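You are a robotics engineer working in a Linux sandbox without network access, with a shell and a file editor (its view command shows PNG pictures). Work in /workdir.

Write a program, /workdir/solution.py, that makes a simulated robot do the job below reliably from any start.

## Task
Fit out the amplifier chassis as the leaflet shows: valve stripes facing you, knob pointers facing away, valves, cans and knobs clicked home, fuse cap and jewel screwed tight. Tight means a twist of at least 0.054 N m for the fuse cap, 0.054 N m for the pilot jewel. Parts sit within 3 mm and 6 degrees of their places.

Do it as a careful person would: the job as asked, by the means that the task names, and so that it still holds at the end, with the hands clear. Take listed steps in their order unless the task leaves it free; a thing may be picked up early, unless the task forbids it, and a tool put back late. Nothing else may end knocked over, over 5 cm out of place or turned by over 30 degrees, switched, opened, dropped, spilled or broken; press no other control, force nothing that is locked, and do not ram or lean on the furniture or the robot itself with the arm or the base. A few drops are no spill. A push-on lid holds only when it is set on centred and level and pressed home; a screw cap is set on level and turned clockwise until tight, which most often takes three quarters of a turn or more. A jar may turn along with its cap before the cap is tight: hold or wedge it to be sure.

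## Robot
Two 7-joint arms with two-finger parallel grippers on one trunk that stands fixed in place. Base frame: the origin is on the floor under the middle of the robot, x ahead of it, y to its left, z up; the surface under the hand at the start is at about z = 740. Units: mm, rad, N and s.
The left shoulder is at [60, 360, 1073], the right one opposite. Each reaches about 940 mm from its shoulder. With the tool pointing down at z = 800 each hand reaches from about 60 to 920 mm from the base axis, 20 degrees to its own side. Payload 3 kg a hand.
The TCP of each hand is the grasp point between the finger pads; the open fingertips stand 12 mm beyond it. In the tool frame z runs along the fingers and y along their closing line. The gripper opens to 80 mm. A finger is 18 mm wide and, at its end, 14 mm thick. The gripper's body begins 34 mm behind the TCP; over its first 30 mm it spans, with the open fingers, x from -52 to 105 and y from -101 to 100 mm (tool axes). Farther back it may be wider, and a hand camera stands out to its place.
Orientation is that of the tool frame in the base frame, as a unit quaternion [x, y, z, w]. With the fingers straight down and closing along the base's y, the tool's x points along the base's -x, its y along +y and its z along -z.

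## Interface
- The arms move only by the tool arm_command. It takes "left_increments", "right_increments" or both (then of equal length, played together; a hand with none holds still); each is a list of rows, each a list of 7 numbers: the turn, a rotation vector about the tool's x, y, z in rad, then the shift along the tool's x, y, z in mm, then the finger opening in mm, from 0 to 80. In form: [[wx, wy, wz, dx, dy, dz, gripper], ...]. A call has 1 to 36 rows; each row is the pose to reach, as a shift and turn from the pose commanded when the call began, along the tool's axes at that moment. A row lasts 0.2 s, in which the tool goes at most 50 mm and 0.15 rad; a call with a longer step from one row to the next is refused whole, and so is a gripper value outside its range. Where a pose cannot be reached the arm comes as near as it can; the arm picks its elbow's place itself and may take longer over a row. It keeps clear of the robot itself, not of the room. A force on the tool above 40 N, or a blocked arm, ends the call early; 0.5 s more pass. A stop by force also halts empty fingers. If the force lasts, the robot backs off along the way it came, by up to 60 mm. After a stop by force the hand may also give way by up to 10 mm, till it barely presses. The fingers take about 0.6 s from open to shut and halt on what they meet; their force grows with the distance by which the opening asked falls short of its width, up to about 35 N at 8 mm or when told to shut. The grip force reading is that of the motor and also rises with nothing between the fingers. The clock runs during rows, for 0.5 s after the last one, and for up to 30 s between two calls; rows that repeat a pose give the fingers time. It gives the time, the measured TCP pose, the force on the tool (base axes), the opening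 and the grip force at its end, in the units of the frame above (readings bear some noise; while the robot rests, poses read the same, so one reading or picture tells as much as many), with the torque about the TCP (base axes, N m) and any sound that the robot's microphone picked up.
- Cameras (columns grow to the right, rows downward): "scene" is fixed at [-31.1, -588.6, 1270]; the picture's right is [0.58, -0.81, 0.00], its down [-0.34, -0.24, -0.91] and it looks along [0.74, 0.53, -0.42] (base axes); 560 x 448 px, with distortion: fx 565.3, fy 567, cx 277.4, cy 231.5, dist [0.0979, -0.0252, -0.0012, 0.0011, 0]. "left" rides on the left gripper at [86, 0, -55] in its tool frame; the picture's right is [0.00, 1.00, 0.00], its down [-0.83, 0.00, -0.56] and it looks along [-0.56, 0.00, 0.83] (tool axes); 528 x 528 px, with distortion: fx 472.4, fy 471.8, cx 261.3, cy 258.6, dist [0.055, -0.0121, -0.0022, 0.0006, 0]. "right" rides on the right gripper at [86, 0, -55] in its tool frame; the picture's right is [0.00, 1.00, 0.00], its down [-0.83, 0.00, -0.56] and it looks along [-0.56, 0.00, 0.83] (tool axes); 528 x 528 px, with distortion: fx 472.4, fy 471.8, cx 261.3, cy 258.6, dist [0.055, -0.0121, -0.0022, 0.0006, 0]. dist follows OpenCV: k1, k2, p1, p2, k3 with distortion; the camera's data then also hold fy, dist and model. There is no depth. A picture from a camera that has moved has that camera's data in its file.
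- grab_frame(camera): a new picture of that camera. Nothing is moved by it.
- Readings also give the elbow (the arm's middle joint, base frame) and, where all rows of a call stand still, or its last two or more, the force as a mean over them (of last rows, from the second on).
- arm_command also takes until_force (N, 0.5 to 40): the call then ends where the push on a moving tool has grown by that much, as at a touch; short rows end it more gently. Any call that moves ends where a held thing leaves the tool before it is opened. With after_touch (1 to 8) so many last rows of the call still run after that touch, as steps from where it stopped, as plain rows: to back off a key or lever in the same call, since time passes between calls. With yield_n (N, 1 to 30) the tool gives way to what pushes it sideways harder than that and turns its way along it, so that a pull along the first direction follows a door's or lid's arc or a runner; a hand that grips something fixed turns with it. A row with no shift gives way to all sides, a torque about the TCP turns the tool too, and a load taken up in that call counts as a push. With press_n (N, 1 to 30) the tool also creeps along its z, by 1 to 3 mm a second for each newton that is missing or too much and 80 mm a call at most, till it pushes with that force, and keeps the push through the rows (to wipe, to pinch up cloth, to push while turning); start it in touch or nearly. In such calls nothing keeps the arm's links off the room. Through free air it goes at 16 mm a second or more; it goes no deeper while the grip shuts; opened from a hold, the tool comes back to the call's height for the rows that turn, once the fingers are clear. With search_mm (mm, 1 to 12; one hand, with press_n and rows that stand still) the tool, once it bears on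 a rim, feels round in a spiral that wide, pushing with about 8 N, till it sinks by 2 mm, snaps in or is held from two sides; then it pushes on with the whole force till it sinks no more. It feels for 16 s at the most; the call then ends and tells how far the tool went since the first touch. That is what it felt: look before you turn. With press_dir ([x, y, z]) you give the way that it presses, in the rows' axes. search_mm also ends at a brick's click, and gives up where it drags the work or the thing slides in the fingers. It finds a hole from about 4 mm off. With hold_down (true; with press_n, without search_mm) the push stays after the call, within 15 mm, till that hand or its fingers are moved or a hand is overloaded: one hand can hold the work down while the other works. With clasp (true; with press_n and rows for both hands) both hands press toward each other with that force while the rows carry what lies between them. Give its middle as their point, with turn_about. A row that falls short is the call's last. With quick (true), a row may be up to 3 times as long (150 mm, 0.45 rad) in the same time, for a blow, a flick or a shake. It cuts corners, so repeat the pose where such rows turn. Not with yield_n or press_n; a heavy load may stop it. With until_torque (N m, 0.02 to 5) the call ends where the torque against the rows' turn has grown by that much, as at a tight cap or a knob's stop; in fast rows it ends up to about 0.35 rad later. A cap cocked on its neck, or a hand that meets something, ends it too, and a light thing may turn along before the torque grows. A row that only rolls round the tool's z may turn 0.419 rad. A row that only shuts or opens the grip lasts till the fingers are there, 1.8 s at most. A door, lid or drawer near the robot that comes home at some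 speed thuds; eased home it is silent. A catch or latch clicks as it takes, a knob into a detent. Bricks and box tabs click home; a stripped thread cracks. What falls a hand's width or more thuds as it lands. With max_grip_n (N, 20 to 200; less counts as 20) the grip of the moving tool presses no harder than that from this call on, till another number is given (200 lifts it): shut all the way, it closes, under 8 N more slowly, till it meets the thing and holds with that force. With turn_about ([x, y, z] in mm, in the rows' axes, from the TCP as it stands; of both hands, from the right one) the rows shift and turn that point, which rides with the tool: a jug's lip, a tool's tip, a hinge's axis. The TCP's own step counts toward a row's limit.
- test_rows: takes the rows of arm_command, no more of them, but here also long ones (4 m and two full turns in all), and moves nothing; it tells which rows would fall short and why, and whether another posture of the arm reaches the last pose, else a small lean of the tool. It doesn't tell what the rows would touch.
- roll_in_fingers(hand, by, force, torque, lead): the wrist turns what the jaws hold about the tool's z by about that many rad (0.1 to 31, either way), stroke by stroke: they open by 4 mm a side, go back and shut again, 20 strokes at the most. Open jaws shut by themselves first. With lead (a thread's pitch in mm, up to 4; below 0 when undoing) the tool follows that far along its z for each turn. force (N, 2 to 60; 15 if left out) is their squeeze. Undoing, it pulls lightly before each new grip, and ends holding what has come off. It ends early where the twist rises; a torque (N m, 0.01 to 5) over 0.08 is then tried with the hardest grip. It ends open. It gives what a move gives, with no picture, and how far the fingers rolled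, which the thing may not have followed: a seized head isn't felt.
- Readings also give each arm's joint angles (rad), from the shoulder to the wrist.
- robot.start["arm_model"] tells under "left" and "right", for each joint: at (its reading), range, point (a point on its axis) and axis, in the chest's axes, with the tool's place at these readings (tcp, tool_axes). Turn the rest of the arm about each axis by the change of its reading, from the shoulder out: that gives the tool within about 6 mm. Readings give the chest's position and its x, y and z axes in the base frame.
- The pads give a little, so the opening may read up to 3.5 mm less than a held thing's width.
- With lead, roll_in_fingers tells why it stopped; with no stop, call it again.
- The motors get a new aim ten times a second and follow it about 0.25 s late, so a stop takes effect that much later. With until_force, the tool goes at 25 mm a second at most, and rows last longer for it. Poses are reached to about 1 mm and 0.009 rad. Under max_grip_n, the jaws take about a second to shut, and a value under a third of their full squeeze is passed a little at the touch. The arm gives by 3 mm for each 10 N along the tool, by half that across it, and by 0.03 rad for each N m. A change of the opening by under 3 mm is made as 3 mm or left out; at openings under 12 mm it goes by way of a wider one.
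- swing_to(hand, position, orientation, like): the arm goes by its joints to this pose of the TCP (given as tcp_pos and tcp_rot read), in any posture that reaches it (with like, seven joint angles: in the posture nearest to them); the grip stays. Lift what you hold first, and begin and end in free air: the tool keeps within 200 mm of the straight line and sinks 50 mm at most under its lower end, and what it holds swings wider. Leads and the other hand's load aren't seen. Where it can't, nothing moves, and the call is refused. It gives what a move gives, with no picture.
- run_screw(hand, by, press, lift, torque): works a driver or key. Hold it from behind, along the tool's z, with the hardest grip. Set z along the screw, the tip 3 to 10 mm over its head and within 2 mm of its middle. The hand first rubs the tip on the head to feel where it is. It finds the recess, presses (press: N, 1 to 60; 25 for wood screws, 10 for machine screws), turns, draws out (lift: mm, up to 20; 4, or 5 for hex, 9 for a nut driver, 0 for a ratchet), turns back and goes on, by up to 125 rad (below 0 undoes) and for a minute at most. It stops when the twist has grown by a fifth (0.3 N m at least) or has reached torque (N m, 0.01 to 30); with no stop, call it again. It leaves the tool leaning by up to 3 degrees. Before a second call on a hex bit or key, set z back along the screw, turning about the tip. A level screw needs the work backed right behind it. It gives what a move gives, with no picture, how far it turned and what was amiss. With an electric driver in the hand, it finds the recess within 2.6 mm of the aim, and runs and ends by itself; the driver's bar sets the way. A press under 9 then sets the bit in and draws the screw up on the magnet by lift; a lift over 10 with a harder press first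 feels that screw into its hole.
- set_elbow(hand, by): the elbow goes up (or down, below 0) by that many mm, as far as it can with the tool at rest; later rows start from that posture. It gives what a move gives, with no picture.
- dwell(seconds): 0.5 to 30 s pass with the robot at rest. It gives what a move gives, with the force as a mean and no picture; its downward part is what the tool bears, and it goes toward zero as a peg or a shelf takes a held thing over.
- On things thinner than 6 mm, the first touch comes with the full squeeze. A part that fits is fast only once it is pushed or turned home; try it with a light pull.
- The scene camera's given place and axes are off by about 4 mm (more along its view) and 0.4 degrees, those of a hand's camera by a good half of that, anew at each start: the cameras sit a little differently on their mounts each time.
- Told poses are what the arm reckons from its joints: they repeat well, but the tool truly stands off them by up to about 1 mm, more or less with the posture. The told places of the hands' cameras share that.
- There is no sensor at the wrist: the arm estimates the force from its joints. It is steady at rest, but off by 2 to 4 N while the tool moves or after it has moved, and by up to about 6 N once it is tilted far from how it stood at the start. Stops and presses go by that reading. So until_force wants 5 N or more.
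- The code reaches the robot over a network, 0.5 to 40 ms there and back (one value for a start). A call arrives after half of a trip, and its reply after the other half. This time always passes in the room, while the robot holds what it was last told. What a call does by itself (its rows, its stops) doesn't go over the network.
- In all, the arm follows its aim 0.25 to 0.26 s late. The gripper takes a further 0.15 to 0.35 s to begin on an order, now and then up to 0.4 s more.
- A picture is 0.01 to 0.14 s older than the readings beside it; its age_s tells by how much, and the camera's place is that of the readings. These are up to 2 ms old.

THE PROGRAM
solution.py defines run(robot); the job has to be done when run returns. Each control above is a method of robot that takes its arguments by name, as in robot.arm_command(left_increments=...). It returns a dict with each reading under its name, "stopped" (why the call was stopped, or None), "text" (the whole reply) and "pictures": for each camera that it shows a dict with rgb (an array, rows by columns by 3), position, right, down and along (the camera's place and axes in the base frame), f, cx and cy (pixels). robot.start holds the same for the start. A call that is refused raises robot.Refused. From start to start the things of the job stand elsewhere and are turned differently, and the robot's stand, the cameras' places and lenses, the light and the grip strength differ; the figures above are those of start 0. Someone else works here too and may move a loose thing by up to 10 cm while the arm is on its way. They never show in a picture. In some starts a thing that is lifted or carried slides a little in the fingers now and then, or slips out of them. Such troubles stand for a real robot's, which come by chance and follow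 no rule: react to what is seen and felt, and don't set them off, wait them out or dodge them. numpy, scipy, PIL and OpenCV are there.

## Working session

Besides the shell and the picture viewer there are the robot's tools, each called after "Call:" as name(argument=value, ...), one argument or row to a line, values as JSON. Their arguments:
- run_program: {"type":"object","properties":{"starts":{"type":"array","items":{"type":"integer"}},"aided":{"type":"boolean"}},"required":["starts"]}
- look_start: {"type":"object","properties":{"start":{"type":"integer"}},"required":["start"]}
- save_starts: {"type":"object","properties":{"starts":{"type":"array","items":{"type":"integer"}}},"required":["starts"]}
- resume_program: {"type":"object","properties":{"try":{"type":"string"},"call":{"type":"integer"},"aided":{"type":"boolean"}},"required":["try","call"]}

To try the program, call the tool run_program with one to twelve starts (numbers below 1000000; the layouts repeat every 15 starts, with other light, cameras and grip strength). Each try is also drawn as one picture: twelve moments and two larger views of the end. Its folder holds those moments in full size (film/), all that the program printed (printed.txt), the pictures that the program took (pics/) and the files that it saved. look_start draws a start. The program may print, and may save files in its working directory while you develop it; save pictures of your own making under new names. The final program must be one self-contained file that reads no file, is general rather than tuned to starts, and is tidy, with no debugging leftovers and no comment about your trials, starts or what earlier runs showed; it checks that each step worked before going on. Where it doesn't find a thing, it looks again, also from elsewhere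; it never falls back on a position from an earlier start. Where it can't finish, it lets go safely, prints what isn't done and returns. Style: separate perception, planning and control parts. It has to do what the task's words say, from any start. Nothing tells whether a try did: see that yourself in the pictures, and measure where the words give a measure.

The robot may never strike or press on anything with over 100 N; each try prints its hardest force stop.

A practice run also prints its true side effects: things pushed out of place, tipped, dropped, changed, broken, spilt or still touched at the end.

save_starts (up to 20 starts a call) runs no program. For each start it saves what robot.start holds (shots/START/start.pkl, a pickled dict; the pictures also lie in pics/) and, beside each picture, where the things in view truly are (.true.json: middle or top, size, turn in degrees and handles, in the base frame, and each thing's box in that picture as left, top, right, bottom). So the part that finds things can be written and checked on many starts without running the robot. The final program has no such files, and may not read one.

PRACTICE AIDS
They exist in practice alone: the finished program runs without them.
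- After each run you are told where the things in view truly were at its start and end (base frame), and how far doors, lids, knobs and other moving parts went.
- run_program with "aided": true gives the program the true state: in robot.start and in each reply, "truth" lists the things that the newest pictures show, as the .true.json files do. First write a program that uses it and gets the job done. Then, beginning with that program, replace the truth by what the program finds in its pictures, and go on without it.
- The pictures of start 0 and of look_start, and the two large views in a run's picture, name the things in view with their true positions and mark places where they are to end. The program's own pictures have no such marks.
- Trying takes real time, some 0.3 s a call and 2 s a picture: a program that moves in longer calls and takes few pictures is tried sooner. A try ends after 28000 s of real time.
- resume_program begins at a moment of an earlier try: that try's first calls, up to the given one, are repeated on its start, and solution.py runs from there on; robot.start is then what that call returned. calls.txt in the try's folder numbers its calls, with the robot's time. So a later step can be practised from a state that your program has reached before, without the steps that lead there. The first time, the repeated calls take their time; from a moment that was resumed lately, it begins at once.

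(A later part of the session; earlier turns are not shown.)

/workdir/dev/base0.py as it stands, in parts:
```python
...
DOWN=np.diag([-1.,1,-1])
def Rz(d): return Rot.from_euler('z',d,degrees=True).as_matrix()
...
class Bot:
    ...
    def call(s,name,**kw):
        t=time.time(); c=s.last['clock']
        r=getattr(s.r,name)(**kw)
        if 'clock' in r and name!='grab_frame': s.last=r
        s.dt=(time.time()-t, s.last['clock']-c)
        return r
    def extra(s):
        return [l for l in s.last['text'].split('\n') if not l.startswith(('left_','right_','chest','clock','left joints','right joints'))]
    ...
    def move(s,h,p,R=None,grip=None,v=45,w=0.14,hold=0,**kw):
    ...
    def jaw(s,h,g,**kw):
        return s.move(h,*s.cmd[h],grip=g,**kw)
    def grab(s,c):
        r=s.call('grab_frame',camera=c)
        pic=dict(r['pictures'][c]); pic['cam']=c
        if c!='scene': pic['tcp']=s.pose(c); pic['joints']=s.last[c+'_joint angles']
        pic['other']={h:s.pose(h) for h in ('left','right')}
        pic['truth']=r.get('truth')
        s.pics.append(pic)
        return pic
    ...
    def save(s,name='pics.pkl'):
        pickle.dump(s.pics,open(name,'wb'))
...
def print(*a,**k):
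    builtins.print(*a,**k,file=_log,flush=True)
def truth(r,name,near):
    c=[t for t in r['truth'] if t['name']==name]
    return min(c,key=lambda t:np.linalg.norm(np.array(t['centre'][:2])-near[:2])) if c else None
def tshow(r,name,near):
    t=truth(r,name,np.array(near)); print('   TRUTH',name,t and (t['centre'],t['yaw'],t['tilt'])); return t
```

Call:
run_program(
  starts=[0,15,30,45,60,75],
  aided=true,
)

```text
start 0: the program ran to its end; ended at 121 s after 68 calls; force stops 1, the hardest at 40 N; side effects: none; picture: runs/005_start0/film.png
truly, at the start (base frame, mm): amplifier chassis middle [648.0, 25.0, 811.0], turned -90.0 degrees; mains fuse middle [681.0, -220.0, 768.0], turned -90.0 degrees; power valve middle [694.0, 439.0, 756.0], turned 82.0 degrees; power valve middle [802.0, 375.0, 768.0], turned 30.0 degrees; power valve middle [499.0, 173.0, 768.0], turned -144.0 degrees; power valve middle [764.0, 280.0, 807.0], turned -96.0 degrees; preamp valve middle [487.0, 116.0, 768.0], turned 78.0 degrees; preamp valve middle [837.0, 275.0, 767.0], turned -66.0 degrees; rectifier valve middle [673.0, 310.0, 769.0], turned -58.0 degrees; screening can middle [786.0, -259.0, 772.0], turned 56.0 degrees; screening can middle [772.0, -370.0, 769.0], turned -90.0 degrees; pointer knob middle [482.0, -277.0, 761.0], turned 154.0 degrees; pointer knob middle [616.0, -246.0, 761.0], turned 145.0 degrees; pointer knob middle [465.0, -117.0, 751.0], turned 86.0 degrees; pointer knob middle [653.0, -319.0, 761.0], turned 179.0 degrees; fuse cap middle [646.0, -196.0, 764.0], turned 97.0 degrees
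truly, at the end (base frame, mm): amplifier chassis middle [648.0, 25.0, 811.0], turned -90.0 degrees; power valve middle [694.0, 439.0, 756.0], turned 82.0 degrees; power valve middle [802.0, 375.0, 768.0], turned 30.0 degrees; power valve middle [499.0, 173.0, 768.0], turned -144.0 degrees; power valve middle [764.0, 280.0, 807.0], turned -96.0 degrees; preamp valve middle [487.0, 116.0, 768.0], turned 78.0 degrees; preamp valve middle [837.0, 275.0, 767.0], turned -66.0 degrees; rectifier valve middle [673.0, 310.0, 769.0], turned -58.0 degrees; screening can middle [786.0, -259.0, 772.0], turned 56.0 degrees; screening can middle [772.0, -370.0, 769.0], turned -90.0 degrees; pointer knob middle [482.0, -277.0, 761.0], turned 154.0 degrees; pointer knob middle [578.0, 6.0, 815.0], turned -90.0 degrees; pointer knob middle [653.0, -319.0, 761.0], turned 179.0 degrees; fuse cap middle [640.0, -125.0, 830.0], turned -94.0 degrees; pilot jewel middle [578.0, -125.0, 818.0], turned 31.0 degrees; amplifier board middle [743.0, 25.0, 754.0], turned -90.0 degrees

start 15: the program ran to its end; ended at 74 s after 68 calls; force stops 2, the hardest at 40 N; side effects: none; picture: runs/005_start15/film.png
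truly, at the start (base frame, mm): amplifier chassis middle [648.0, 25.0, 811.0], turned -90.0 degrees; mains fuse middle [681.0, -220.0, 768.0], turned -90.0 degrees; power valve middle [694.0, 439.0, 756.0], turned 82.0 degrees; power valve middle [802.0, 375.0, 768.0], turned 30.0 degrees; power valve middle [499.0, 173.0, 768.0], turned -144.0 degrees; power valve middle [764.0, 280.0, 807.0], turned -96.0 degrees; preamp valve middle [487.0, 116.0, 768.0], turned 78.0 degrees; preamp valve middle [837.0, 275.0, 767.0], turned -66.0 degrees; rectifier valve middle [673.0, 310.0, 769.0], turned -58.0 degrees; screening can middle [786.0, -259.0, 772.0], turned 56.0 degrees; screening can middle [772.0, -370.0, 769.0], turned -90.0 degrees; pointer knob middle [482.0, -277.0, 761.0], turned 154.0 degrees; pointer knob middle [616.0, -246.0, 761.0], turned 145.0 degrees; pointer knob middle [465.0, -117.0, 751.0], turned 86.0 degrees; pointer knob middle [653.0, -319.0, 761.0], turned 179.0 degrees; fuse cap middle [646.0, -196.0, 764.0], turned 97.0 degrees
truly, at the end (base frame, mm): amplifier chassis middle [648.0, 25.0, 811.0], turned -90.0 degrees; power valve middle [694.0, 439.0, 756.0], turned 82.0 degrees; power valve middle [802.0, 375.0, 768.0], turned 30.0 degrees; power valve middle [499.0, 173.0, 768.0], turned -144.0 degrees; power valve middle [764.0, 280.0, 807.0], turned -96.0 degrees; preamp valve middle [487.0, 116.0, 768.0], turned 78.0 degrees; preamp valve middle [837.0, 275.0, 767.0], turned -66.0 degrees; rectifier valve middle [673.0, 310.0, 769.0], turned -58.0 degrees; screening can middle [786.0, -259.0, 772.0], turned 56.0 degrees; screening can middle [772.0, -370.0, 769.0], turned -90.0 degrees; pointer knob middle [482.0, -277.0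, 761.0], turned 154.0 degrees; pointer knob middle [578.0, 6.0, 815.0], turned -90.0 degrees; pointer knob middle [465.0, -117.0, 751.0], turned 86.0 degrees; pointer knob middle [653.0, -319.0, 761.0], turned 179.0 degrees; fuse cap middle [640.0, -125.0, 830.0], turned -94.0 degrees; pilot jewel middle [719.0, -370.0, 750.0], turned 1.0 degrees

start 30: the program ran to its end; ended at 76 s after 68 calls; force stops 1, the hardest at 40 N; side effects: none; picture: runs/005_start30/film.png
truly, at the start (base frame, mm): amplifier chassis middle [648.0, 25.0, 811.0], turned -90.0 degrees; mains fuse middle [681.0, -220.0, 768.0], turned -90.0 degrees; power valve middle [694.0, 439.0, 756.0], turned 82.0 degrees; power valve middle [802.0, 375.0, 768.0], turned 30.0 degrees; power valve middle [499.0, 173.0, 768.0], turned -144.0 degrees; power valve middle [764.0, 280.0, 807.0], turned -96.0 degrees; preamp valve middle [487.0, 116.0, 768.0], turned 78.0 degrees; preamp valve middle [837.0, 275.0, 767.0], turned -66.0 degrees; rectifier valve middle [673.0, 310.0, 769.0], turned -58.0 degrees; screening can middle [786.0, -259.0, 772.0], turned 56.0 degrees; screening can middle [772.0, -370.0, 769.0], turned -90.0 degrees; pointer knob middle [482.0, -277.0, 761.0], turned 154.0 degrees; pointer knob middle [616.0, -246.0, 761.0], turned 145.0 degrees; pointer knob middle [465.0, -117.0, 751.0], turned 86.0 degrees; pointer knob middle [653.0, -319.0, 761.0], turned 179.0 degrees; fuse cap middle [646.0, -196.0, 764.0], turned 97.0 degrees
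truly, at the end (base frame, mm): amplifier chassis middle [648.0, 25.0, 811.0], turned -90.0 degrees; power valve middle [694.0, 439.0, 756.0], turned 82.0 degrees; power valve middle [802.0, 375.0, 768.0], turned 30.0 degrees; power valve middle [499.0, 173.0, 768.0], turned -144.0 degrees; power valve middle [764.0, 280.0, 807.0], turned -96.0 degrees; preamp valve middle [487.0, 116.0, 768.0], turned 78.0 degrees; preamp valve middle [837.0, 275.0, 767.0], turned -66.0 degrees; rectifier valve middle [673.0, 310.0, 769.0], turned -58.0 degrees; screening can middle [786.0, -259.0, 772.0], turned 56.0 degrees; screening can middle [772.0, -370.0, 769.0], turned -90.0 degrees; pointer knob middle [578.0, 6.0, 815.0], turned -90.0 degrees; pointer knob middle [465.0, -117.0, 751.0], turned 86.0 degrees; fuse cap middle [640.0, -125.0, 830.0], turned -94.0 degrees; amplifier board middle [743.0, 25.0, 754.0], turned -90.0 degrees; tuner box middle [633.0, -428.0, 749.0], turned -3.0 degrees; plectrum tin middle [528.0, -430.0, 748.0], turned -84.0 degrees

start 45: the program ran to its end; ended at 139 s after 68 calls; force stops 1, the hardest at 40 N; side effects: none; picture: runs/005_start45/film.png
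truly, at the start (base frame, mm): amplifier chassis middle [648.0, 25.0, 811.0], turned -90.0 degrees; mains fuse middle [681.0, -220.0, 768.0], turned -90.0 degrees; power valve middle [694.0, 439.0, 756.0], turned 82.0 degrees; power valve middle [802.0, 375.0, 768.0], turned 30.0 degrees; power valve middle [499.0, 173.0, 768.0], turned -144.0 degrees; power valve middle [764.0, 280.0, 807.0], turned -96.0 degrees; preamp valve middle [487.0, 116.0, 768.0], turned 78.0 degrees; preamp valve middle [837.0, 275.0, 767.0], turned -66.0 degrees; rectifier valve middle [673.0, 310.0, 769.0], turned -58.0 degrees; screening can middle [786.0, -259.0, 772.0], turned 56.0 degrees; screening can middle [772.0, -370.0, 769.0], turned -90.0 degrees; pointer knob middle [482.0, -277.0, 761.0], turned 154.0 degrees; pointer knob middle [616.0, -246.0, 761.0], turned 145.0 degrees; pointer knob middle [465.0, -117.0, 751.0], turned 86.0 degrees; pointer knob middle [653.0, -319.0, 761.0], turned 179.0 degrees; fuse cap middle [646.0, -196.0, 764.0], turned 97.0 degrees
truly, at the end (base frame, mm): amplifier chassis middle [648.0, 25.0, 811.0], turned -90.0 degrees; power valve middle [694.0, 439.0, 756.0], turned 82.0 degrees; power valve middle [802.0, 375.0, 768.0], turned 30.0 degrees; power valve middle [499.0, 173.0, 768.0], turned -144.0 degrees; power valve middle [764.0, 280.0, 807.0], turned -96.0 degrees; preamp valve middle [487.0, 116.0, 768.0], turned 78.0 degrees; preamp valve middle [837.0, 275.0, 767.0], turned -66.0 degrees; rectifier valve middle [673.0, 310.0, 769.0], turned -58.0 degrees; screening can middle [786.0, -259.0, 772.0], turned 56.0 degrees; screening can middle [772.0, -370.0, 769.0], turned -90.0 degrees; pointer knob middle [482.0, -277.0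, 761.0], turned 154.0 degrees; pointer knob middle [581.0, -327.0, 761.0], turned 134.0 degrees; pointer knob middle [465.0, -117.0, 751.0], turned 86.0 degrees; pointer knob middle [653.0, -319.0, 761.0], turned 179.0 degrees; fuse cap middle [640.0, -125.0, 830.0], turned -94.0 degrees; pilot jewel middle [578.0, -125.0, 818.0], turned 33.0 degrees

start 60: the program ran to its end; ended at 124 s after 68 calls; force stops 0; side effects: none; picture: runs/005_start60/film.png
truly, at the start (base frame, mm): amplifier chassis middle [648.0, 25.0, 811.0], turned -90.0 degrees; mains fuse middle [681.0, -220.0, 768.0], turned -90.0 degrees; power valve middle [694.0, 439.0, 756.0], turned 82.0 degrees; power valve middle [802.0, 375.0, 768.0], turned 30.0 degrees; power valve middle [500.0, 173.0, 768.0], turned -144.0 degrees; power valve middle [764.0, 280.0, 807.0], turned -96.0 degrees; preamp valve middle [487.0, 116.0, 768.0], turned 78.0 degrees; preamp valve middle [837.0, 274.0, 767.0], turned -66.0 degrees; rectifier valve middle [673.0, 309.0, 769.0], turned -58.0 degrees; screening can middle [786.0, -260.0, 772.0], turned 56.0 degrees; screening can middle [772.0, -370.0, 769.0], turned -90.0 degrees; pointer knob middle [482.0, -277.0, 761.0], turned 154.0 degrees; pointer knob middle [616.0, -246.0, 761.0], turned 145.0 degrees; pointer knob middle [465.0, -117.0, 751.0], turned 86.0 degrees; pointer knob middle [653.0, -319.0, 761.0], turned 179.0 degrees; fuse cap middle [646.0, -196.0, 764.0], turned 97.0 degrees
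truly, at the end (base frame, mm): amplifier chassis middle [648.0, 25.0, 811.0], turned -90.0 degrees; power valve middle [694.0, 439.0, 756.0], turned 82.0 degrees; power valve middle [802.0, 375.0, 768.0], turned 30.0 degrees; power valve middle [500.0, 173.0, 768.0], turned -144.0 degrees; power valve middle [764.0, 280.0, 807.0], turned -96.0 degrees; preamp valve middle [487.0, 116.0, 768.0], turned 78.0 degrees; preamp valve middle [837.0, 274.0, 767.0], turned -66.0 degrees; rectifier valve middle [673.0, 309.0, 769.0], turned -58.0 degrees; screening can middle [786.0, -260.0, 772.0], turned 152.0 degrees; screening can middle [772.0, -370.0, 769.0], turned -90.0 degrees; pointer knob middle [578.0, 6.0, 815.0], turned -91.0 degrees; pointer knob middle [465.0, -117.0, 751.0], turned 86.0 degrees; pointer knob middle [653.0, -319.0, 761.0], turned 179.0 degrees; fuse cap middle [640.0, -125.0, 830.0], turned -94.0 degrees; pilot jewel middle [578.0, -125.0, 819.0], turned 83.0 degrees; amplifier board middle [743.0, 25.0, 754.0], turned -90.0 degrees

start 75: the program ran to its end; ended at 122 s after 68 calls; force stops 1, the hardest at 40 N; side effects: none; picture: runs/005_start75/film.png
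truly, at the start (base frame, mm): amplifier chassis middle [648.0, 25.0, 811.0], turned -90.0 degrees; mains fuse middle [681.0, -220.0, 768.0], turned -90.0 degrees; power valve middle [694.0, 439.0, 756.0], turned 82.0 degrees; power valve middle [802.0, 375.0, 768.0], turned 30.0 degrees; power valve middle [764.0, 280.0, 807.0], turned -96.0 degrees; preamp valve middle [487.0, 116.0, 768.0], turned 78.0 degrees; preamp valve middle [837.0, 274.0, 767.0], turned -66.0 degrees; rectifier valve middle [673.0, 309.0, 769.0], turned -58.0 degrees; screening can middle [786.0, -260.0, 772.0], turned 56.0 degrees; screening can middle [772.0, -370.0, 769.0], turned -90.0 degrees; pointer knob middle [482.0, -277.0, 761.0], turned 154.0 degrees; pointer knob middle [616.0, -246.0, 761.0], turned 145.0 degrees; pointer knob middle [465.0, -117.0, 751.0], turned 86.0 degrees; pointer knob middle [653.0, -319.0, 761.0], turned 179.0 degrees; fuse cap middle [646.0, -196.0, 764.0], turned 97.0 degrees; pilot jewel middle [717.0, -371.0, 750.0], turned 2.0 degrees
truly, at the end (base frame, mm): amplifier chassis middle [648.0, 25.0, 811.0], turned -90.0 degrees; power valve middle [694.0, 439.0, 756.0], turned 82.0 degrees; power valve middle [802.0, 375.0, 768.0], turned 30.0 degrees; power valve middle [764.0, 280.0, 807.0], turned -96.0 degrees; preamp valve middle [837.0, 274.0, 767.0], turned -66.0 degrees; rectifier valve middle [673.0, 309.0, 769.0], turned -58.0 degrees; screening can middle [786.0, -260.0, 772.0], turned 56.0 degrees; screening can middle [772.0, -370.0, 769.0], turned -90.0 degrees; pointer knob middle [482.0, -277.0, 761.0], turned 154.0 degrees; pointer knob middle [595.0, 3.0, 815.0], turned -137.0 degrees; pointer knob middle [465.0, -117.0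, 751.0], turned 86.0 degrees; pointer knob middle [653.0, -319.0, 761.0], turned 179.0 degrees; fuse cap middle [640.0, -125.0, 830.0], turned -93.0 degrees; pilot jewel middle [578.0, -125.0, 818.0], turned 34.0 degrees; amplifier board middle [743.0, 25.0, 754.0], turned -90.0 degrees; tuner box middle [633.0, -428.0, 749.0], turned -3.0 degrees
```

```bash
cd /workdir; head -20 tmp/top.txt; grep wall runs/005*/log.txt; cat runs/005_start0/log.txt | sed 's/err \[[^]]*\] \[[^]]*\]//; s/move right //'
```

```text
  PID USER      PR  NI    VIRT    RES    SHR S  %CPU  %MEM     TIME+ COMMAND
  442 root      20   0   29064  23440   5648 S   4.9   0.6   0:03.30 python3.13
    1 root      10 -10   65496  13160  10132 S   0.0   0.3   0:04.61 process_a+
    2 root      20   0       0      0      0 S   0.0   0.0   0:00.00 kthreadd
    3 root      20   0       0      0      0 S   0.0   0.0   0:00.00 pool_work+
    4 root       0 -20       0      0      0 I   0.0   0.0   0:00.00 kworker/R+
    5 root       0 -20       0      0      0 I   0.0   0.0   0:00.00 kworker/R+
    6 root       0 -20       0      0      0 I   0.0   0.0   0:00.00 kworker/R+
    7 root       0 -20       0      0      0 I   0.0   0.0   0:00.00 kworker/R+
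--
  PID USER      PR  NI    VIRT    RES    SHR S  %CPU  %MEM     TIME+ COMMAND
  442 root      20   0   29064  23440   5648 S   0.3   0.6   0:03.37 python3.13
  678 root      20   0       0      0      0 I   0.3   0.0   0:03.14 kdamond.0
    1 root      10 -10   64980  12836  10132 S   0.2   0.3   0:04.66 process_a+
    2 root      20   0       0      0      0 S   0.0   0.0   0:00.00 kthreadd
    3 root      20   0       0      0      0 S   0.0   0.0   0:00.00 pool_work+
    4 root       0 -20       0      0      0 I   0.0   0.0   0:00.00 kworker/R+
    5 root       0 -20       0      0      0 I   0.0   0.0   0:00.00 kworker/R+
    6 root       0 -20       0      0      0 I   0.0   0.0   0:00.00 kworker/R+
--
runs/005_start0/log.txt:wall 1798264022.6965425
runs/005_start0/log.txt:wall 1798264227.002354
runs/005_start15/log.txt:wall 1798264027.7493725
runs/005_start15/log.txt:wall 1798264163.734497
runs/005_start30/log.txt:wall 1798264024.470672
runs/005_start30/log.txt:wall 1798264159.5511684
runs/005_start45/log.txt:wall 1798264028.5741992
runs/005_start45/log.txt:wall 1798264253.1191916
runs/005_start60/log.txt:wall 1798264064.2834125
runs/005_start60/log.txt:wall 1798264265.5100417
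runs/005_start75/log.txt:wall 1798264060.5567071
runs/005_start75/log.txt:wall 1798264260.4382157
wall 1798264022.6965425
PICK mains fuse
real 3.0 sim 3.1 pos [ 680.7 -220.1  929.8]  F [0.1, -0.2, 0.0] T [0.27, -0.06, -0.11] op 25.1 0.1 []
real 1.2 sim 1.2 pos [ 680.5 -220.3  808.6]  F [0.1, -1.0, -0.5] T [0.27, 0.08, -0.08] op 25.1 0.1 []
real 1.1 sim 1.1 pos [ 680.9 -220.4  783.4]  F [-0.5, 0.1, 0.0] T [0.06, 0.03, -0.04] op 25.1 0.0 []
real 2.1 sim 1.1 pos [ 680.8 -220.4  783.4]  F [-0.4, 0.0, 0.0] T [0.07, 0.05, -0.03] op 5.3 35.6 []
real 2.4 sim 1.3 pos [ 681.  -220.5  930.4]  F [-0.4, 0.7, -1.6] T [-0.05, -0.02, 0.03] op 5.3 35.3 []
   TRUTH mains fuse ([681.0, -220.0, 915.0], -90.0, 0)
real 2.0 sim 1.5 pos [ 639.5 -125.8  930.2]  F [0.1, -0.1, -0.7] T [0.08, -0.01, 0.03] op 5.3 35.3 []
real 1.4 sim 1.2 pos [ 639.9 -125.4  859.5]  F [-0.8, 0.3, -1.6] T [0.08, -0.11, -0.1] op 5.3 35.1 []
   TRUTH mains fuse ([640.0, -125.0, 844.0], -130.0, 0)
real 5.3 sim 3.4 pos [ 640.3 -124.8  836. ]  F [-1.4, -0.1, 1.3] T [0.13, -0.24, 0.06] op 5.3 34.8 ['stopped in row 14 (right hand): the force on the tool changed by as much as was asked; the commanded pose now ']
   TRUTH mains fuse ([640.0, -125.0, 820.0], -130.0, 0)
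real 1.3 sim 1.1 pos [ 640.4 -124.8  836.1]  F [-1.4, -0.1, 0.8] T [0.16, -0.21, 0.06] op 20.1 0.2 []
real 0.9 sim 0.9 pos [ 639.5 -125.6  899.7]  F [-0.2, -0.8, -1.0] T [0.08, -0.05, 0.02] op 20.1 0.1 []
   TRUTH mains fuse ([640.0, -125.0, 820.0], -130.0, 0)
PICK fuse cap
real 1.2 sim 1.6 pos [ 645.7 -196.2  930.1]  F [-0.5, -0.1, -0.6] T [0.25, -0.04, -0.02] op 40.3 0.1 []
real 1.0 sim 1.1 pos [ 646.1 -196.1  798.9]  F [0.4, -0.7, 1.4] T [0.13, 0.07, 0.04] op 40.3 0.1 []
real 1.1 sim 1.1 pos [ 645.9 -195.9  772.3]  F [0.1, -0.6, -0.7] T [0.18, -0.01, 0.12] op 40.3 0.0 []
real 1.5 sim 1.1 pos [ 645.  -196.5  772.2]  F [-0.4, 0.8, -1.2] T [-0.02, 0.03, 0.18] op 19.8 35.1 []
real 2.6 sim 1.3 pos [ 646.9 -196.2  930.1]  F [-0.3, -0.5, -2.0] T [0.11, 0.02, 0.0] op 19.8 35.0 []
   TRUTH fuse cap ([647.0, -195.0, 923.0], 98.0, 1)
real 2.6 sim 1.5 pos [ 641.1 -124.6  930.8]  F [0.9, -1.3, -0.5] T [0.2, 0.23, 0.04] op 19.8 35.1 []
real 1.5 sim 0.9 pos [ 640.  -125.4  854.7]  F [-0.8, 0.0, -0.3] T [0.03, -0.07, 0.06] op 19.8 34.7 []
   TRUTH fuse cap ([640.0, -125.0, 848.0], 58.0, 1)
real 4.2 sim 2.6 pos [ 639.7 -125.3  837.7]  F [0.0, 0.7, -0.2] T [-0.03, -0.01, 0.04] op 19.8 35.3 ['stopped in row 10 (right hand): the force on the tool changed by as much as was asked; the commanded pose now ']
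   TRUTH fuse cap ([640.0, -125.0, 831.0], 57.0, 0)
real 3.3 sim 1.3 pos [ 639.6 -125.1  837.6]  F [-3.4, -2.2, 5.7] T [-0.02, 0.04, -0.06] op 19.8 35.4 []
   TRUTH fuse cap ([640.0, -125.0, 831.0], 32.0, 0)
real 3.6 sim 1.3 pos [ 639.6 -124.8  837.5]  F [-1.8, -0.8, 3.7] T [-0.02, 0.18, 0.01] op 19.8 34.8 []
   TRUTH fuse cap ([640.0, -125.0, 830.0], 7.0, 0)
real 3.4 sim 1.3 pos [ 639.7 -124.8  837.6]  F [-3.2, -1.6, 6.9] T [0.11, 0.14, -0.02] op 19.8 35.0 []
   TRUTH fuse cap ([640.0, -125.0, 830.0], -18.0, 0)
real 3.4 sim 1.3 pos [ 639.9 -124.6  837.5]  F [-5.5, 1.6, 3.1] T [-0.04, -0.21, 0.01] op 19.8 35.4 []
   TRUTH fuse cap ([640.0, -125.0, 830.0], -43.0, 0)
real 3.3 sim 1.3 pos [ 640.1 -124.5  837.4]  F [-3.6, -1.0, 6.3] T [0.06, 0.16, -0.08] op 19.8 34.9 []
   TRUTH fuse cap ([640.0, -125.0, 830.0], -69.0, 0)
real 3.2 sim 1.3 pos [ 640.4 -124.5  837.3]  F [-1.6, 1.2, 6.5] T [0.02, 0.01, 0.01] op 19.8 34.7 []
   TRUTH fuse cap ([640.0, -125.0, 830.0], -94.0, 0)
real 2.0 sim 1.6 pos [ 636.6 -123.8  837.3]  F [-10.1, -0.2, 3.0] T [0.17, -0.21, 0.0] op 33.1 0.1 []
real 0.9 sim 0.9 pos [ 638.8 -125.6  898.9]  F [0.0, 0.9, -1.3] T [-0.02, 0.07, -0.04] op 34.6 0.1 []
   TRUTH fuse cap ([640.0, -125.0, 830.0], -94.0, 0)
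PICK pointer knob
real 2.5 sim 3.1 pos [ 616.2 -246.1  930.7]  F [-0.3, -0.8, -1.2] T [0.1, 0.01, 0.02] op 39.5 0.0 []
real 1.8 sim 1.3 pos [ 616.4 -245.2  793. ]  F [0.4, 0.8, -0.9] T [0.07, 0.22, 0.09] op 39.5 0.0 []
real 1.5 sim 1.3 pos [ 616.4 -247.1  769.6]  F [0.1, 0.6, 0.0] T [0.18, -0.12, 0.06] op 39.5 0.1 ['stops so far: 1, the hardest at 40 N', 'stopped in row 3 (right hand): the force on the tool passed its limit at 40 N (the readings are from after the']
real 2.0 sim 1.1 pos [ 616.3 -247.1  769.6]  F [-0.1, 1.2, -0.5] T [0.12, 0.01, 0.0] op 22.0 34.9 ['stops so far: 1, the hardest at 40 N']
real 2.0 sim 1.3 pos [ 616.3 -245.6  930.3]  F [1.0, -0.1, -0.3] T [0.2, 0.22, 0.12] op 22.0 35.3 ['stops so far: 1, the hardest at 40 N']
   TRUTH pointer knob ([616.0, -246.0, 922.0], 145.0, 0)
real 6.2 sim 3.8 pos [577.7   5.4 929.4]  F [-0.5, 0.6, -1.0] T [0.03, -0.01, -0.08] op 22.0 34.8 ['stops so far: 1, the hardest at 40 N']
real 1.4 sim 1.0 pos [577.9   5.3 844.4]  F [-0.3, -0.7, -1.8] T [0.0, 0.03, -0.07] op 22.0 35.1 ['stops so far: 1, the hardest at 40 N']
   TRUTH pointer knob ([578.0, 5.0, 837.0], -89.0, 0)
real 3.6 sim 2.1 pos [578.    5.8 833.3]  F [-0.7, 0.2, -1.3] T [0.15, -0.09, -0.12] op 22.0 34.8 ['stops so far: 1, the hardest at 40 N', 'stopped in row 8 (right hand): the force on the tool changed by as much as was asked; the commanded pose now l']
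   TRUTH pointer knob ([578.0, 6.0, 825.0], -89.0, 0)
real 6.6 sim 2.7 pos [578.1   5.9 822.9]  F [-7.0, -2.0, 19.3] T [0.12, 0.16, -0.02] op 22.0 35.3 ['heard: snap', 'stops so far: 1, the hardest at 40 N']
   TRUTH pointer knob ([578.0, 6.0, 815.0], -90.0, 1)
real 2.2 sim 1.5 pos [578.1   5.9 822.9]  F [-0.6, -0.4, -0.3] T [0.25, 0.1, 0.04] op 35.0 0.0 ['stops so far: 1, the hardest at 40 N']
real 0.7 sim 1.0 pos [578.8   3.9 889.5]  F [1.0, -0.4, -1.8] T [0.0, 0.14, -0.1] op 35.0 0.0 ['stops so far: 1, the hardest at 40 N']
   TRUTH pointer knob ([578.0, 6.0, 815.0], -90.0, 0)
PICK pilot jewel
real 2.7 sim 3.7 pos [ 716.  -371.4  929.9]  F [-1.2, 0.0, -0.1] T [0.11, -0.04, -0.06] op 31.9 0.0 ['stops so far: 1, the hardest at 40 N']
real 1.3 sim 1.4 pos [ 714.8 -371.3  778.8]  F [0.0, 0.9, -1.4] T [-0.11, 0.1, -0.01] op 31.9 0.1 ['stops so far: 1, the hardest at 40 N']
real 2.0 sim 1.1 pos [ 716.7 -371.2  764.1]  F [-10.8, -1.7, 22.4] T [0.39, 0.1, 0.15] op 31.5 0.0 ['stops so far: 1, the hardest at 40 N']
real 1.7 sim 1.1 pos [ 718.8 -367.7  764.2]  F [-3.5, 3.6, 16.6] T [0.46, 0.03, 0.0] op 18.6 34.9 ['stops so far: 1, the hardest at 40 N']
real 2.3 sim 1.3 pos [ 716.8 -371.1  928.9]  F [-0.1, -1.4, -1.6] T [0.45, 0.1, 0.02] op 18.6 35.4 ['stops so far: 1, the hardest at 40 N']
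   TRUTH pilot jewel None
real 3.4 sim 2.0 pos [ 577.2 -126.1  930.3]  F [-0.5, 0.6, -1.2] T [0.06, -0.11, 0.03] op 18.6 34.7 ['stops so far: 1, the hardest at 40 N']
real 2.2 sim 0.9 pos [ 578.8 -124.6  845.6]  F [0.6, 0.6, -0.1] T [0.08, -0.01, 0.04] op 18.6 35.1 ['stops so far: 1, the hardest at 40 N']
   TRUTH pilot jewel None
real 3.0 sim 1.9 pos [ 578.1 -125.   835.6]  F [-0.2, -1.2, -0.7] T [0.25, 0.11, -0.05] op 18.6 35.0 ['stops so far: 1, the hardest at 40 N', 'stopped in row 7 (right hand): the force on the tool changed by as much as was asked; the commanded pose now l']
   TRUTH pilot jewel None
roll right real 67.6 sim 49.4 pos [ 577.7 -125.2  833.9]  F [1.6, -0.4, -0.1] T [0.21, 0.22, 0.08] op 30.0 0.0 ['stops so far: 1, the hardest at 40 N', 'fingers rolled: 12.008', 'strokes: 6']
real 1.6 sim 0.9 pos [ 578.7 -124.9  901. ]  F [0.2, 0.0, -0.2] T [0.01, 0.0, 0.0] op 35.0 0.0 ['stops so far: 1, the hardest at 40 N']
   TRUTH pilot jewel None
wall 1798264227.002354
```

```bash
cd /workdir
for s in 45 75 15 30; do echo == $s; cat runs/005_start$s/log.txt | sed -n '/PICK pointer/,$p' | sed 's/err \[[^]]*\] \[[^]]*\]//; s/move right //; s/real [0-9.]* sim [0-9.]* //; s/.stops so far[^N]*N.//; s/T \[[^]]*\]//' | cut -c1-150 | awk -v s=$s '{ if (s==45||s==75) {if (NR<19|| /roll/) print} else if (NR>18) print}'; done
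```

```text
== 45
PICK pointer knob
pos [ 616.6 -245.2  929.5]  F [1.6, 3.0, -1.2]  op 39.8 0.1 []
pos [ 617.3 -245.   792.3]  F [1.2, 1.3, 2.0]  op 39.8 0.1 []
pos [ 616.  -245.6  768.8]  F [-0.4, 2.5, 4.6]  op 39.8 0.1 []
pos [ 615.9 -245.5  768.6]  F [0.4, 2.7, 4.2]  op 0.0 22.1 []
pos [ 615.8 -246.5  929.8]  F [-0.3, 2.0, -0.5]  op 0.0 21.7 []
   TRUTH pointer knob ([653.0, -319.0, 761.0], 179.0, 0)
pos [578.3   4.3 929.9]  F [1.0, 0.3, 1.8]  op 0.0 22.0 []
pos [577.5   4.8 845. ]  F [0.0, 1.0, 0.6]  op 0.0 22.3 []
   TRUTH pointer knob ([465.0, -117.0, 751.0], 86.0, 86)
pos [577.6   4.5 831.1]  F [0.1, 1.1, 2.5]  op 0.0 21.9 ['stopped in row 9 (right hand): the force on the tool changed by as much as was asked; the co
   TRUTH pointer knob ([465.0, -117.0, 751.0], 86.0, 86)
pos [577.7   4.6 831.1]  F [-7.1, -4.2, 21.0]  op 0.0 21.7 []
   TRUTH pointer knob ([465.0, -117.0, 751.0], 86.0, 86)
pos [577.6   4.7 831. ]  F [-0.6, 1.1, 2.5]  op 35.1 0.1 []
pos [577.7   4.5 891.5]  F [0.3, 0.1, -1.9]  op 35.1 0.1 []
   TRUTH pointer knob ([465.0, -117.0, 751.0], 86.0, 86)
PICK pilot jewel
roll right pos [ 577.8 -124.9  832.9]  F [0.1, -1.4, 1.2]  op 28.3 0.1 [, 'fingers rolled: 12.008', 'strokes: 10']
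== 75
PICK pointer knob
pos [ 615.8 -245.9  928. ]  F [-2.0, 1.1, 0.4]  op 39.8 0.0 []
pos [ 615.4 -246.5  793. ]  F [-0.7, -0.1, 0.8]  op 39.8 0.1 []
pos [ 617.3 -246.1  768.2]  F [-1.1, -0.4, 4.0]  op 39.8 0.0 []
pos [ 617.2 -246.   768. ]  F [-2.0, -1.6, 5.0]  op 21.9 34.2 []
pos [ 617.  -245.5  929.2]  F [-1.5, -1.2, 1.0]  op 21.9 33.4 []
   TRUTH pointer knob ([616.0, -245.0, 922.0], 145.0, 1)
pos [578.8   5.  930.7]  F [-1.1, 0.8, -0.9]  op 21.9 33.8 []
pos [578.    4.7 845.2]  F [-1.3, 1.1, -0.9]  op 21.9 34.3 []
   TRUTH pointer knob ([580.0, 4.0, 838.0], -90.0, 1)
pos [578.3   5.1 834.7]  F [-0.2, 1.1, 2.5]  op 21.9 33.9 ['stopped in row 8 (right hand): the force on the tool changed by as much as was asked; the 
   TRUTH pointer knob ([580.0, 4.0, 828.0], -90.0, 1)
pos [578.9   5.2 834.2]  F [-4.9, -2.0, 21.2]  op 21.9 33.8 []
   TRUTH pointer knob ([581.0, 4.0, 828.0], -90.0, 1)
pos [578.9   5.2 834.1]  F [-0.9, 2.0, 2.1]  op 35.0 0.1 []
pos [577.5   4.6 891.2]  F [-1.6, 1.1, 0.8]  op 35.0 0.1 []
   TRUTH pointer knob ([595.0, 3.0, 815.0], -137.0, 86)
PICK pilot jewel
roll right pos [ 576.9 -125.5  834.4]  F [-1.0, 1.6, 0.3]  op 27.4 0.0 [, 'fingers rolled: 12.008', 'strokes: 6']
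== 15
pos [ 718.6 -370.4  930.3]  F [0.7, -0.5, -0.9]  op 32.0 0.0 []
pos [ 717.4 -371.2  779. ]  F [0.8, -0.7, 0.0]  op 32.0 0.2 []
pos [ 717.6 -371.1  764.3]  F [-10.3, 0.7, 19.2]  op 32.0 0.6 []
pos [ 719.1 -370.3  764.5]  F [1.8, -1.3, 1.1]  op 19.9 3.4 [, 'stopped in row 1 (right hand): the force on the tool passed its limit at 40 N (the rea
pos [ 715.1 -368.6  928.6]  F [0.8, -0.4, -0.7]  op 0.0 25.3 []
   TRUTH pilot jewel None
pos [ 577.2 -125.1  931.7]  F [0.9, -1.7, -0.3]  op 0.0 25.7 []
pos [ 578.5 -125.1  844.5]  F [1.2, 0.0, 0.0]  op 0.0 25.5 []
   TRUTH pilot jewel None
pos [ 578.4 -125.1  832.4]  F [1.1, 0.2, -0.2]  op 0.0 26.0 [, 'stopped in row 9 (right hand): the force on the tool changed by as much as was asked; 
   TRUTH pilot jewel None
roll right pos [ 578.4 -125.1  832.4]  F [1.2, 0.3, -0.2]  op 0.0 25.4 [, 'fingers rolled: 0.0', 'strokes: 0', 'stopped: the jaws are shut, and hold n
pos [ 577.8 -125.4  899.5]  F [0.7, 0.2, -1.8]  op 35.1 0.1 []
   TRUTH pilot jewel None
wall 1798264163.734497
== 30
pos [ 717.  -371.7  929. ]  F [-0.2, 0.0, 0.8]  op 31.9 0.1 []
pos [ 716.7 -371.4  781. ]  F [1.6, -0.1, 0.8]  op 31.9 0.0 []
pos [ 716.7 -371.7  764. ]  F [-11.1, -0.2, 26.7]  op 31.9 0.0 []
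pos [ 718.1 -368.9  764.3]  F [-1.8, 0.9, 6.1]  op 22.6 0.3 [, 'stopped in row 1 (right hand): the force on the tool passed its limit at 40 N (the rea
pos [ 716.1 -370.3  928.6]  F [1.0, 1.2, 0.7]  op 0.0 26.6 []
   TRUTH pilot jewel ([718.0, -368.0, 750.0], 1.0, 0)
pos [ 577.5 -125.4  929.8]  F [-1.6, 0.6, 2.5]  op 0.0 26.4 []
pos [ 576.9 -125.3  845.4]  F [-0.8, 0.0, 1.7]  op 0.0 26.6 []
   TRUTH pilot jewel ([718.0, -368.0, 750.0], 1.0, 0)
pos [ 578.3 -125.2  832.4]  F [-0.2, 0.6, 1.8]  op 0.0 26.3 [, 'stopped in row 10 (right hand): the force on the tool changed by as much as was asked;
   TRUTH pilot jewel ([718.0, -368.0, 750.0], 1.0, 0)
roll right pos [ 578.3 -125.2  832.4]  F [-0.1, 0.8, 2.0]  op 0.0 26.1 [, 'fingers rolled: 0.0', 'strokes: 0', 'stopped: the jaws are shut, and hold n
pos [ 577.7 -125.4  900.2]  F [0.1, 1.2, 1.1]  op 35.1 0.0 []
   TRUTH pilot jewel ([718.0, -368.0, 750.0], 1.0, 0)
wall 1798264159.5511684
```

```bash
cd /workdir; cat dev/base0.py > solution.py; cat >> solution.py <<'EOF'
def screw(b,V):
    h='right'; C=np.array([700,-25,0.])
    def pick(n,p,z,R,g=40):
        print('PICK',n)
        b.move(h,[*p,880],R,grip=g); t=tshow(b.grab(h),n,p)
        if t: p=t['centre'][:2]
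        b.move(h,[*p,z+25]); b.move(h,[*p,z],v=10); b.jaw(h,0)
        b.move(h,[*p,900]); tshow(b.grab(h),n,p)
    b.move(h,[600,-330,1050]); r=b.grab(h); print([(t['name'],t['centre']) for t in r['truth']])
    cap=truth(r,'fuse cap',C) or truth(b.grab('scene'),'fuse cap',C)
    def turn(n,S):
        b.move(h,S+[0,0,900],Rz(80)@DOWN); b.move(h,S+[0,0,855 if n=='fuse cap' else 840]); tshow(b.grab(h),n,S)
        b.move(h,S+[0,0,815],v=2,until_force=6); tshow(b.grab(h),n,S)
        b.verbose=False
        def line(tag):
            t=truth(b.last,n,S); R=b.pose(h)[1]@DOWN.T
            print(tag,'hand yaw %.1f z %.1f'%(np.degrees(np.arctan2(R[1,0],R[0,0])),b.pose(h)[0][2]),'Tz',b.last[h+'_wrist_torque'][2],'F',b.last[h+'_force'],t and (t['centre'][2],t['yaw']),[e[:90] for e in b.extra()])
        if V==2:
            for k in range(3):
                b.call('roll_in_fingers',hand=h,by=4,force=15,torque=0.08,lead=1.0); b.cmd[h]=b.pose(h); b.grip[h]=b.last[h+'_opening']; line('roll'); tshow(b.grab(h),n,S)
        else:
          for st in range(3):
            if V in (0,3):
                for k in range(8):
                    b.move(h,b.cmd[h][0],Rz(-25)@b.cmd[h][1],w=0.22,hold=0,**({'press_n':4} if V==3 else {})); line('step')
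            else:
                for k in range(3):
                    b.move(h,b.cmd[h][0],Rz(-65)@b.cmd[h][1],w=0.1,until_torque=0.08); line('stroke')
            b.jaw(h,32); R=b.pose(h)[1]@DOWN.T; a=np.degrees(np.arctan2(R[1,0],R[0,0])); b.cmd[h]=b.pose(h)
            b.move(h,b.cmd[h][0],Rz((80+a)/2)@DOWN,w=0.4); b.move(h,b.cmd[h][0],Rz(80)@DOWN,w=0.4); b.jaw(h,0); line('regrip'); tshow(b.grab(h),n,S)
        b.verbose=True
        b.jaw(h,35); b.move(h,S+[0,0,900]); tshow(b.grab(h),n,S)
    pick('pilot jewel',[643,-369],766,Rz(0)@DOWN,32)
    turn('pilot jewel',C+[-72,-150,0])
    pick('mains fuse',[731,-270],783,Rz(90)@DOWN,25)
    S=C+[-10,-150,0]
    b.move(h,S+[0,0,900],Rz(50)@DOWN); b.move(h,S+[0,0,860])
    b.move(h,S+[0,0,832],v=2,until_force=6)
    b.jaw(h,20); b.move(h,S+[0,0,900]); tshow(b.grab(h),'mains fuse',S)
    pick('fuse cap',cap['centre'][:2],cap['centre'][2]+12,Rz(60)@DOWN)
    turn('fuse cap',S)
def run(robot):
    b=Bot(robot)
    V=int(robot.start['pictures']['scene']['rgb'].astype(int).sum())%4
    print('VARIANT',V)
    try: screw(b,V)
    finally: b.save()
EOF
```

```text
(no output)
```

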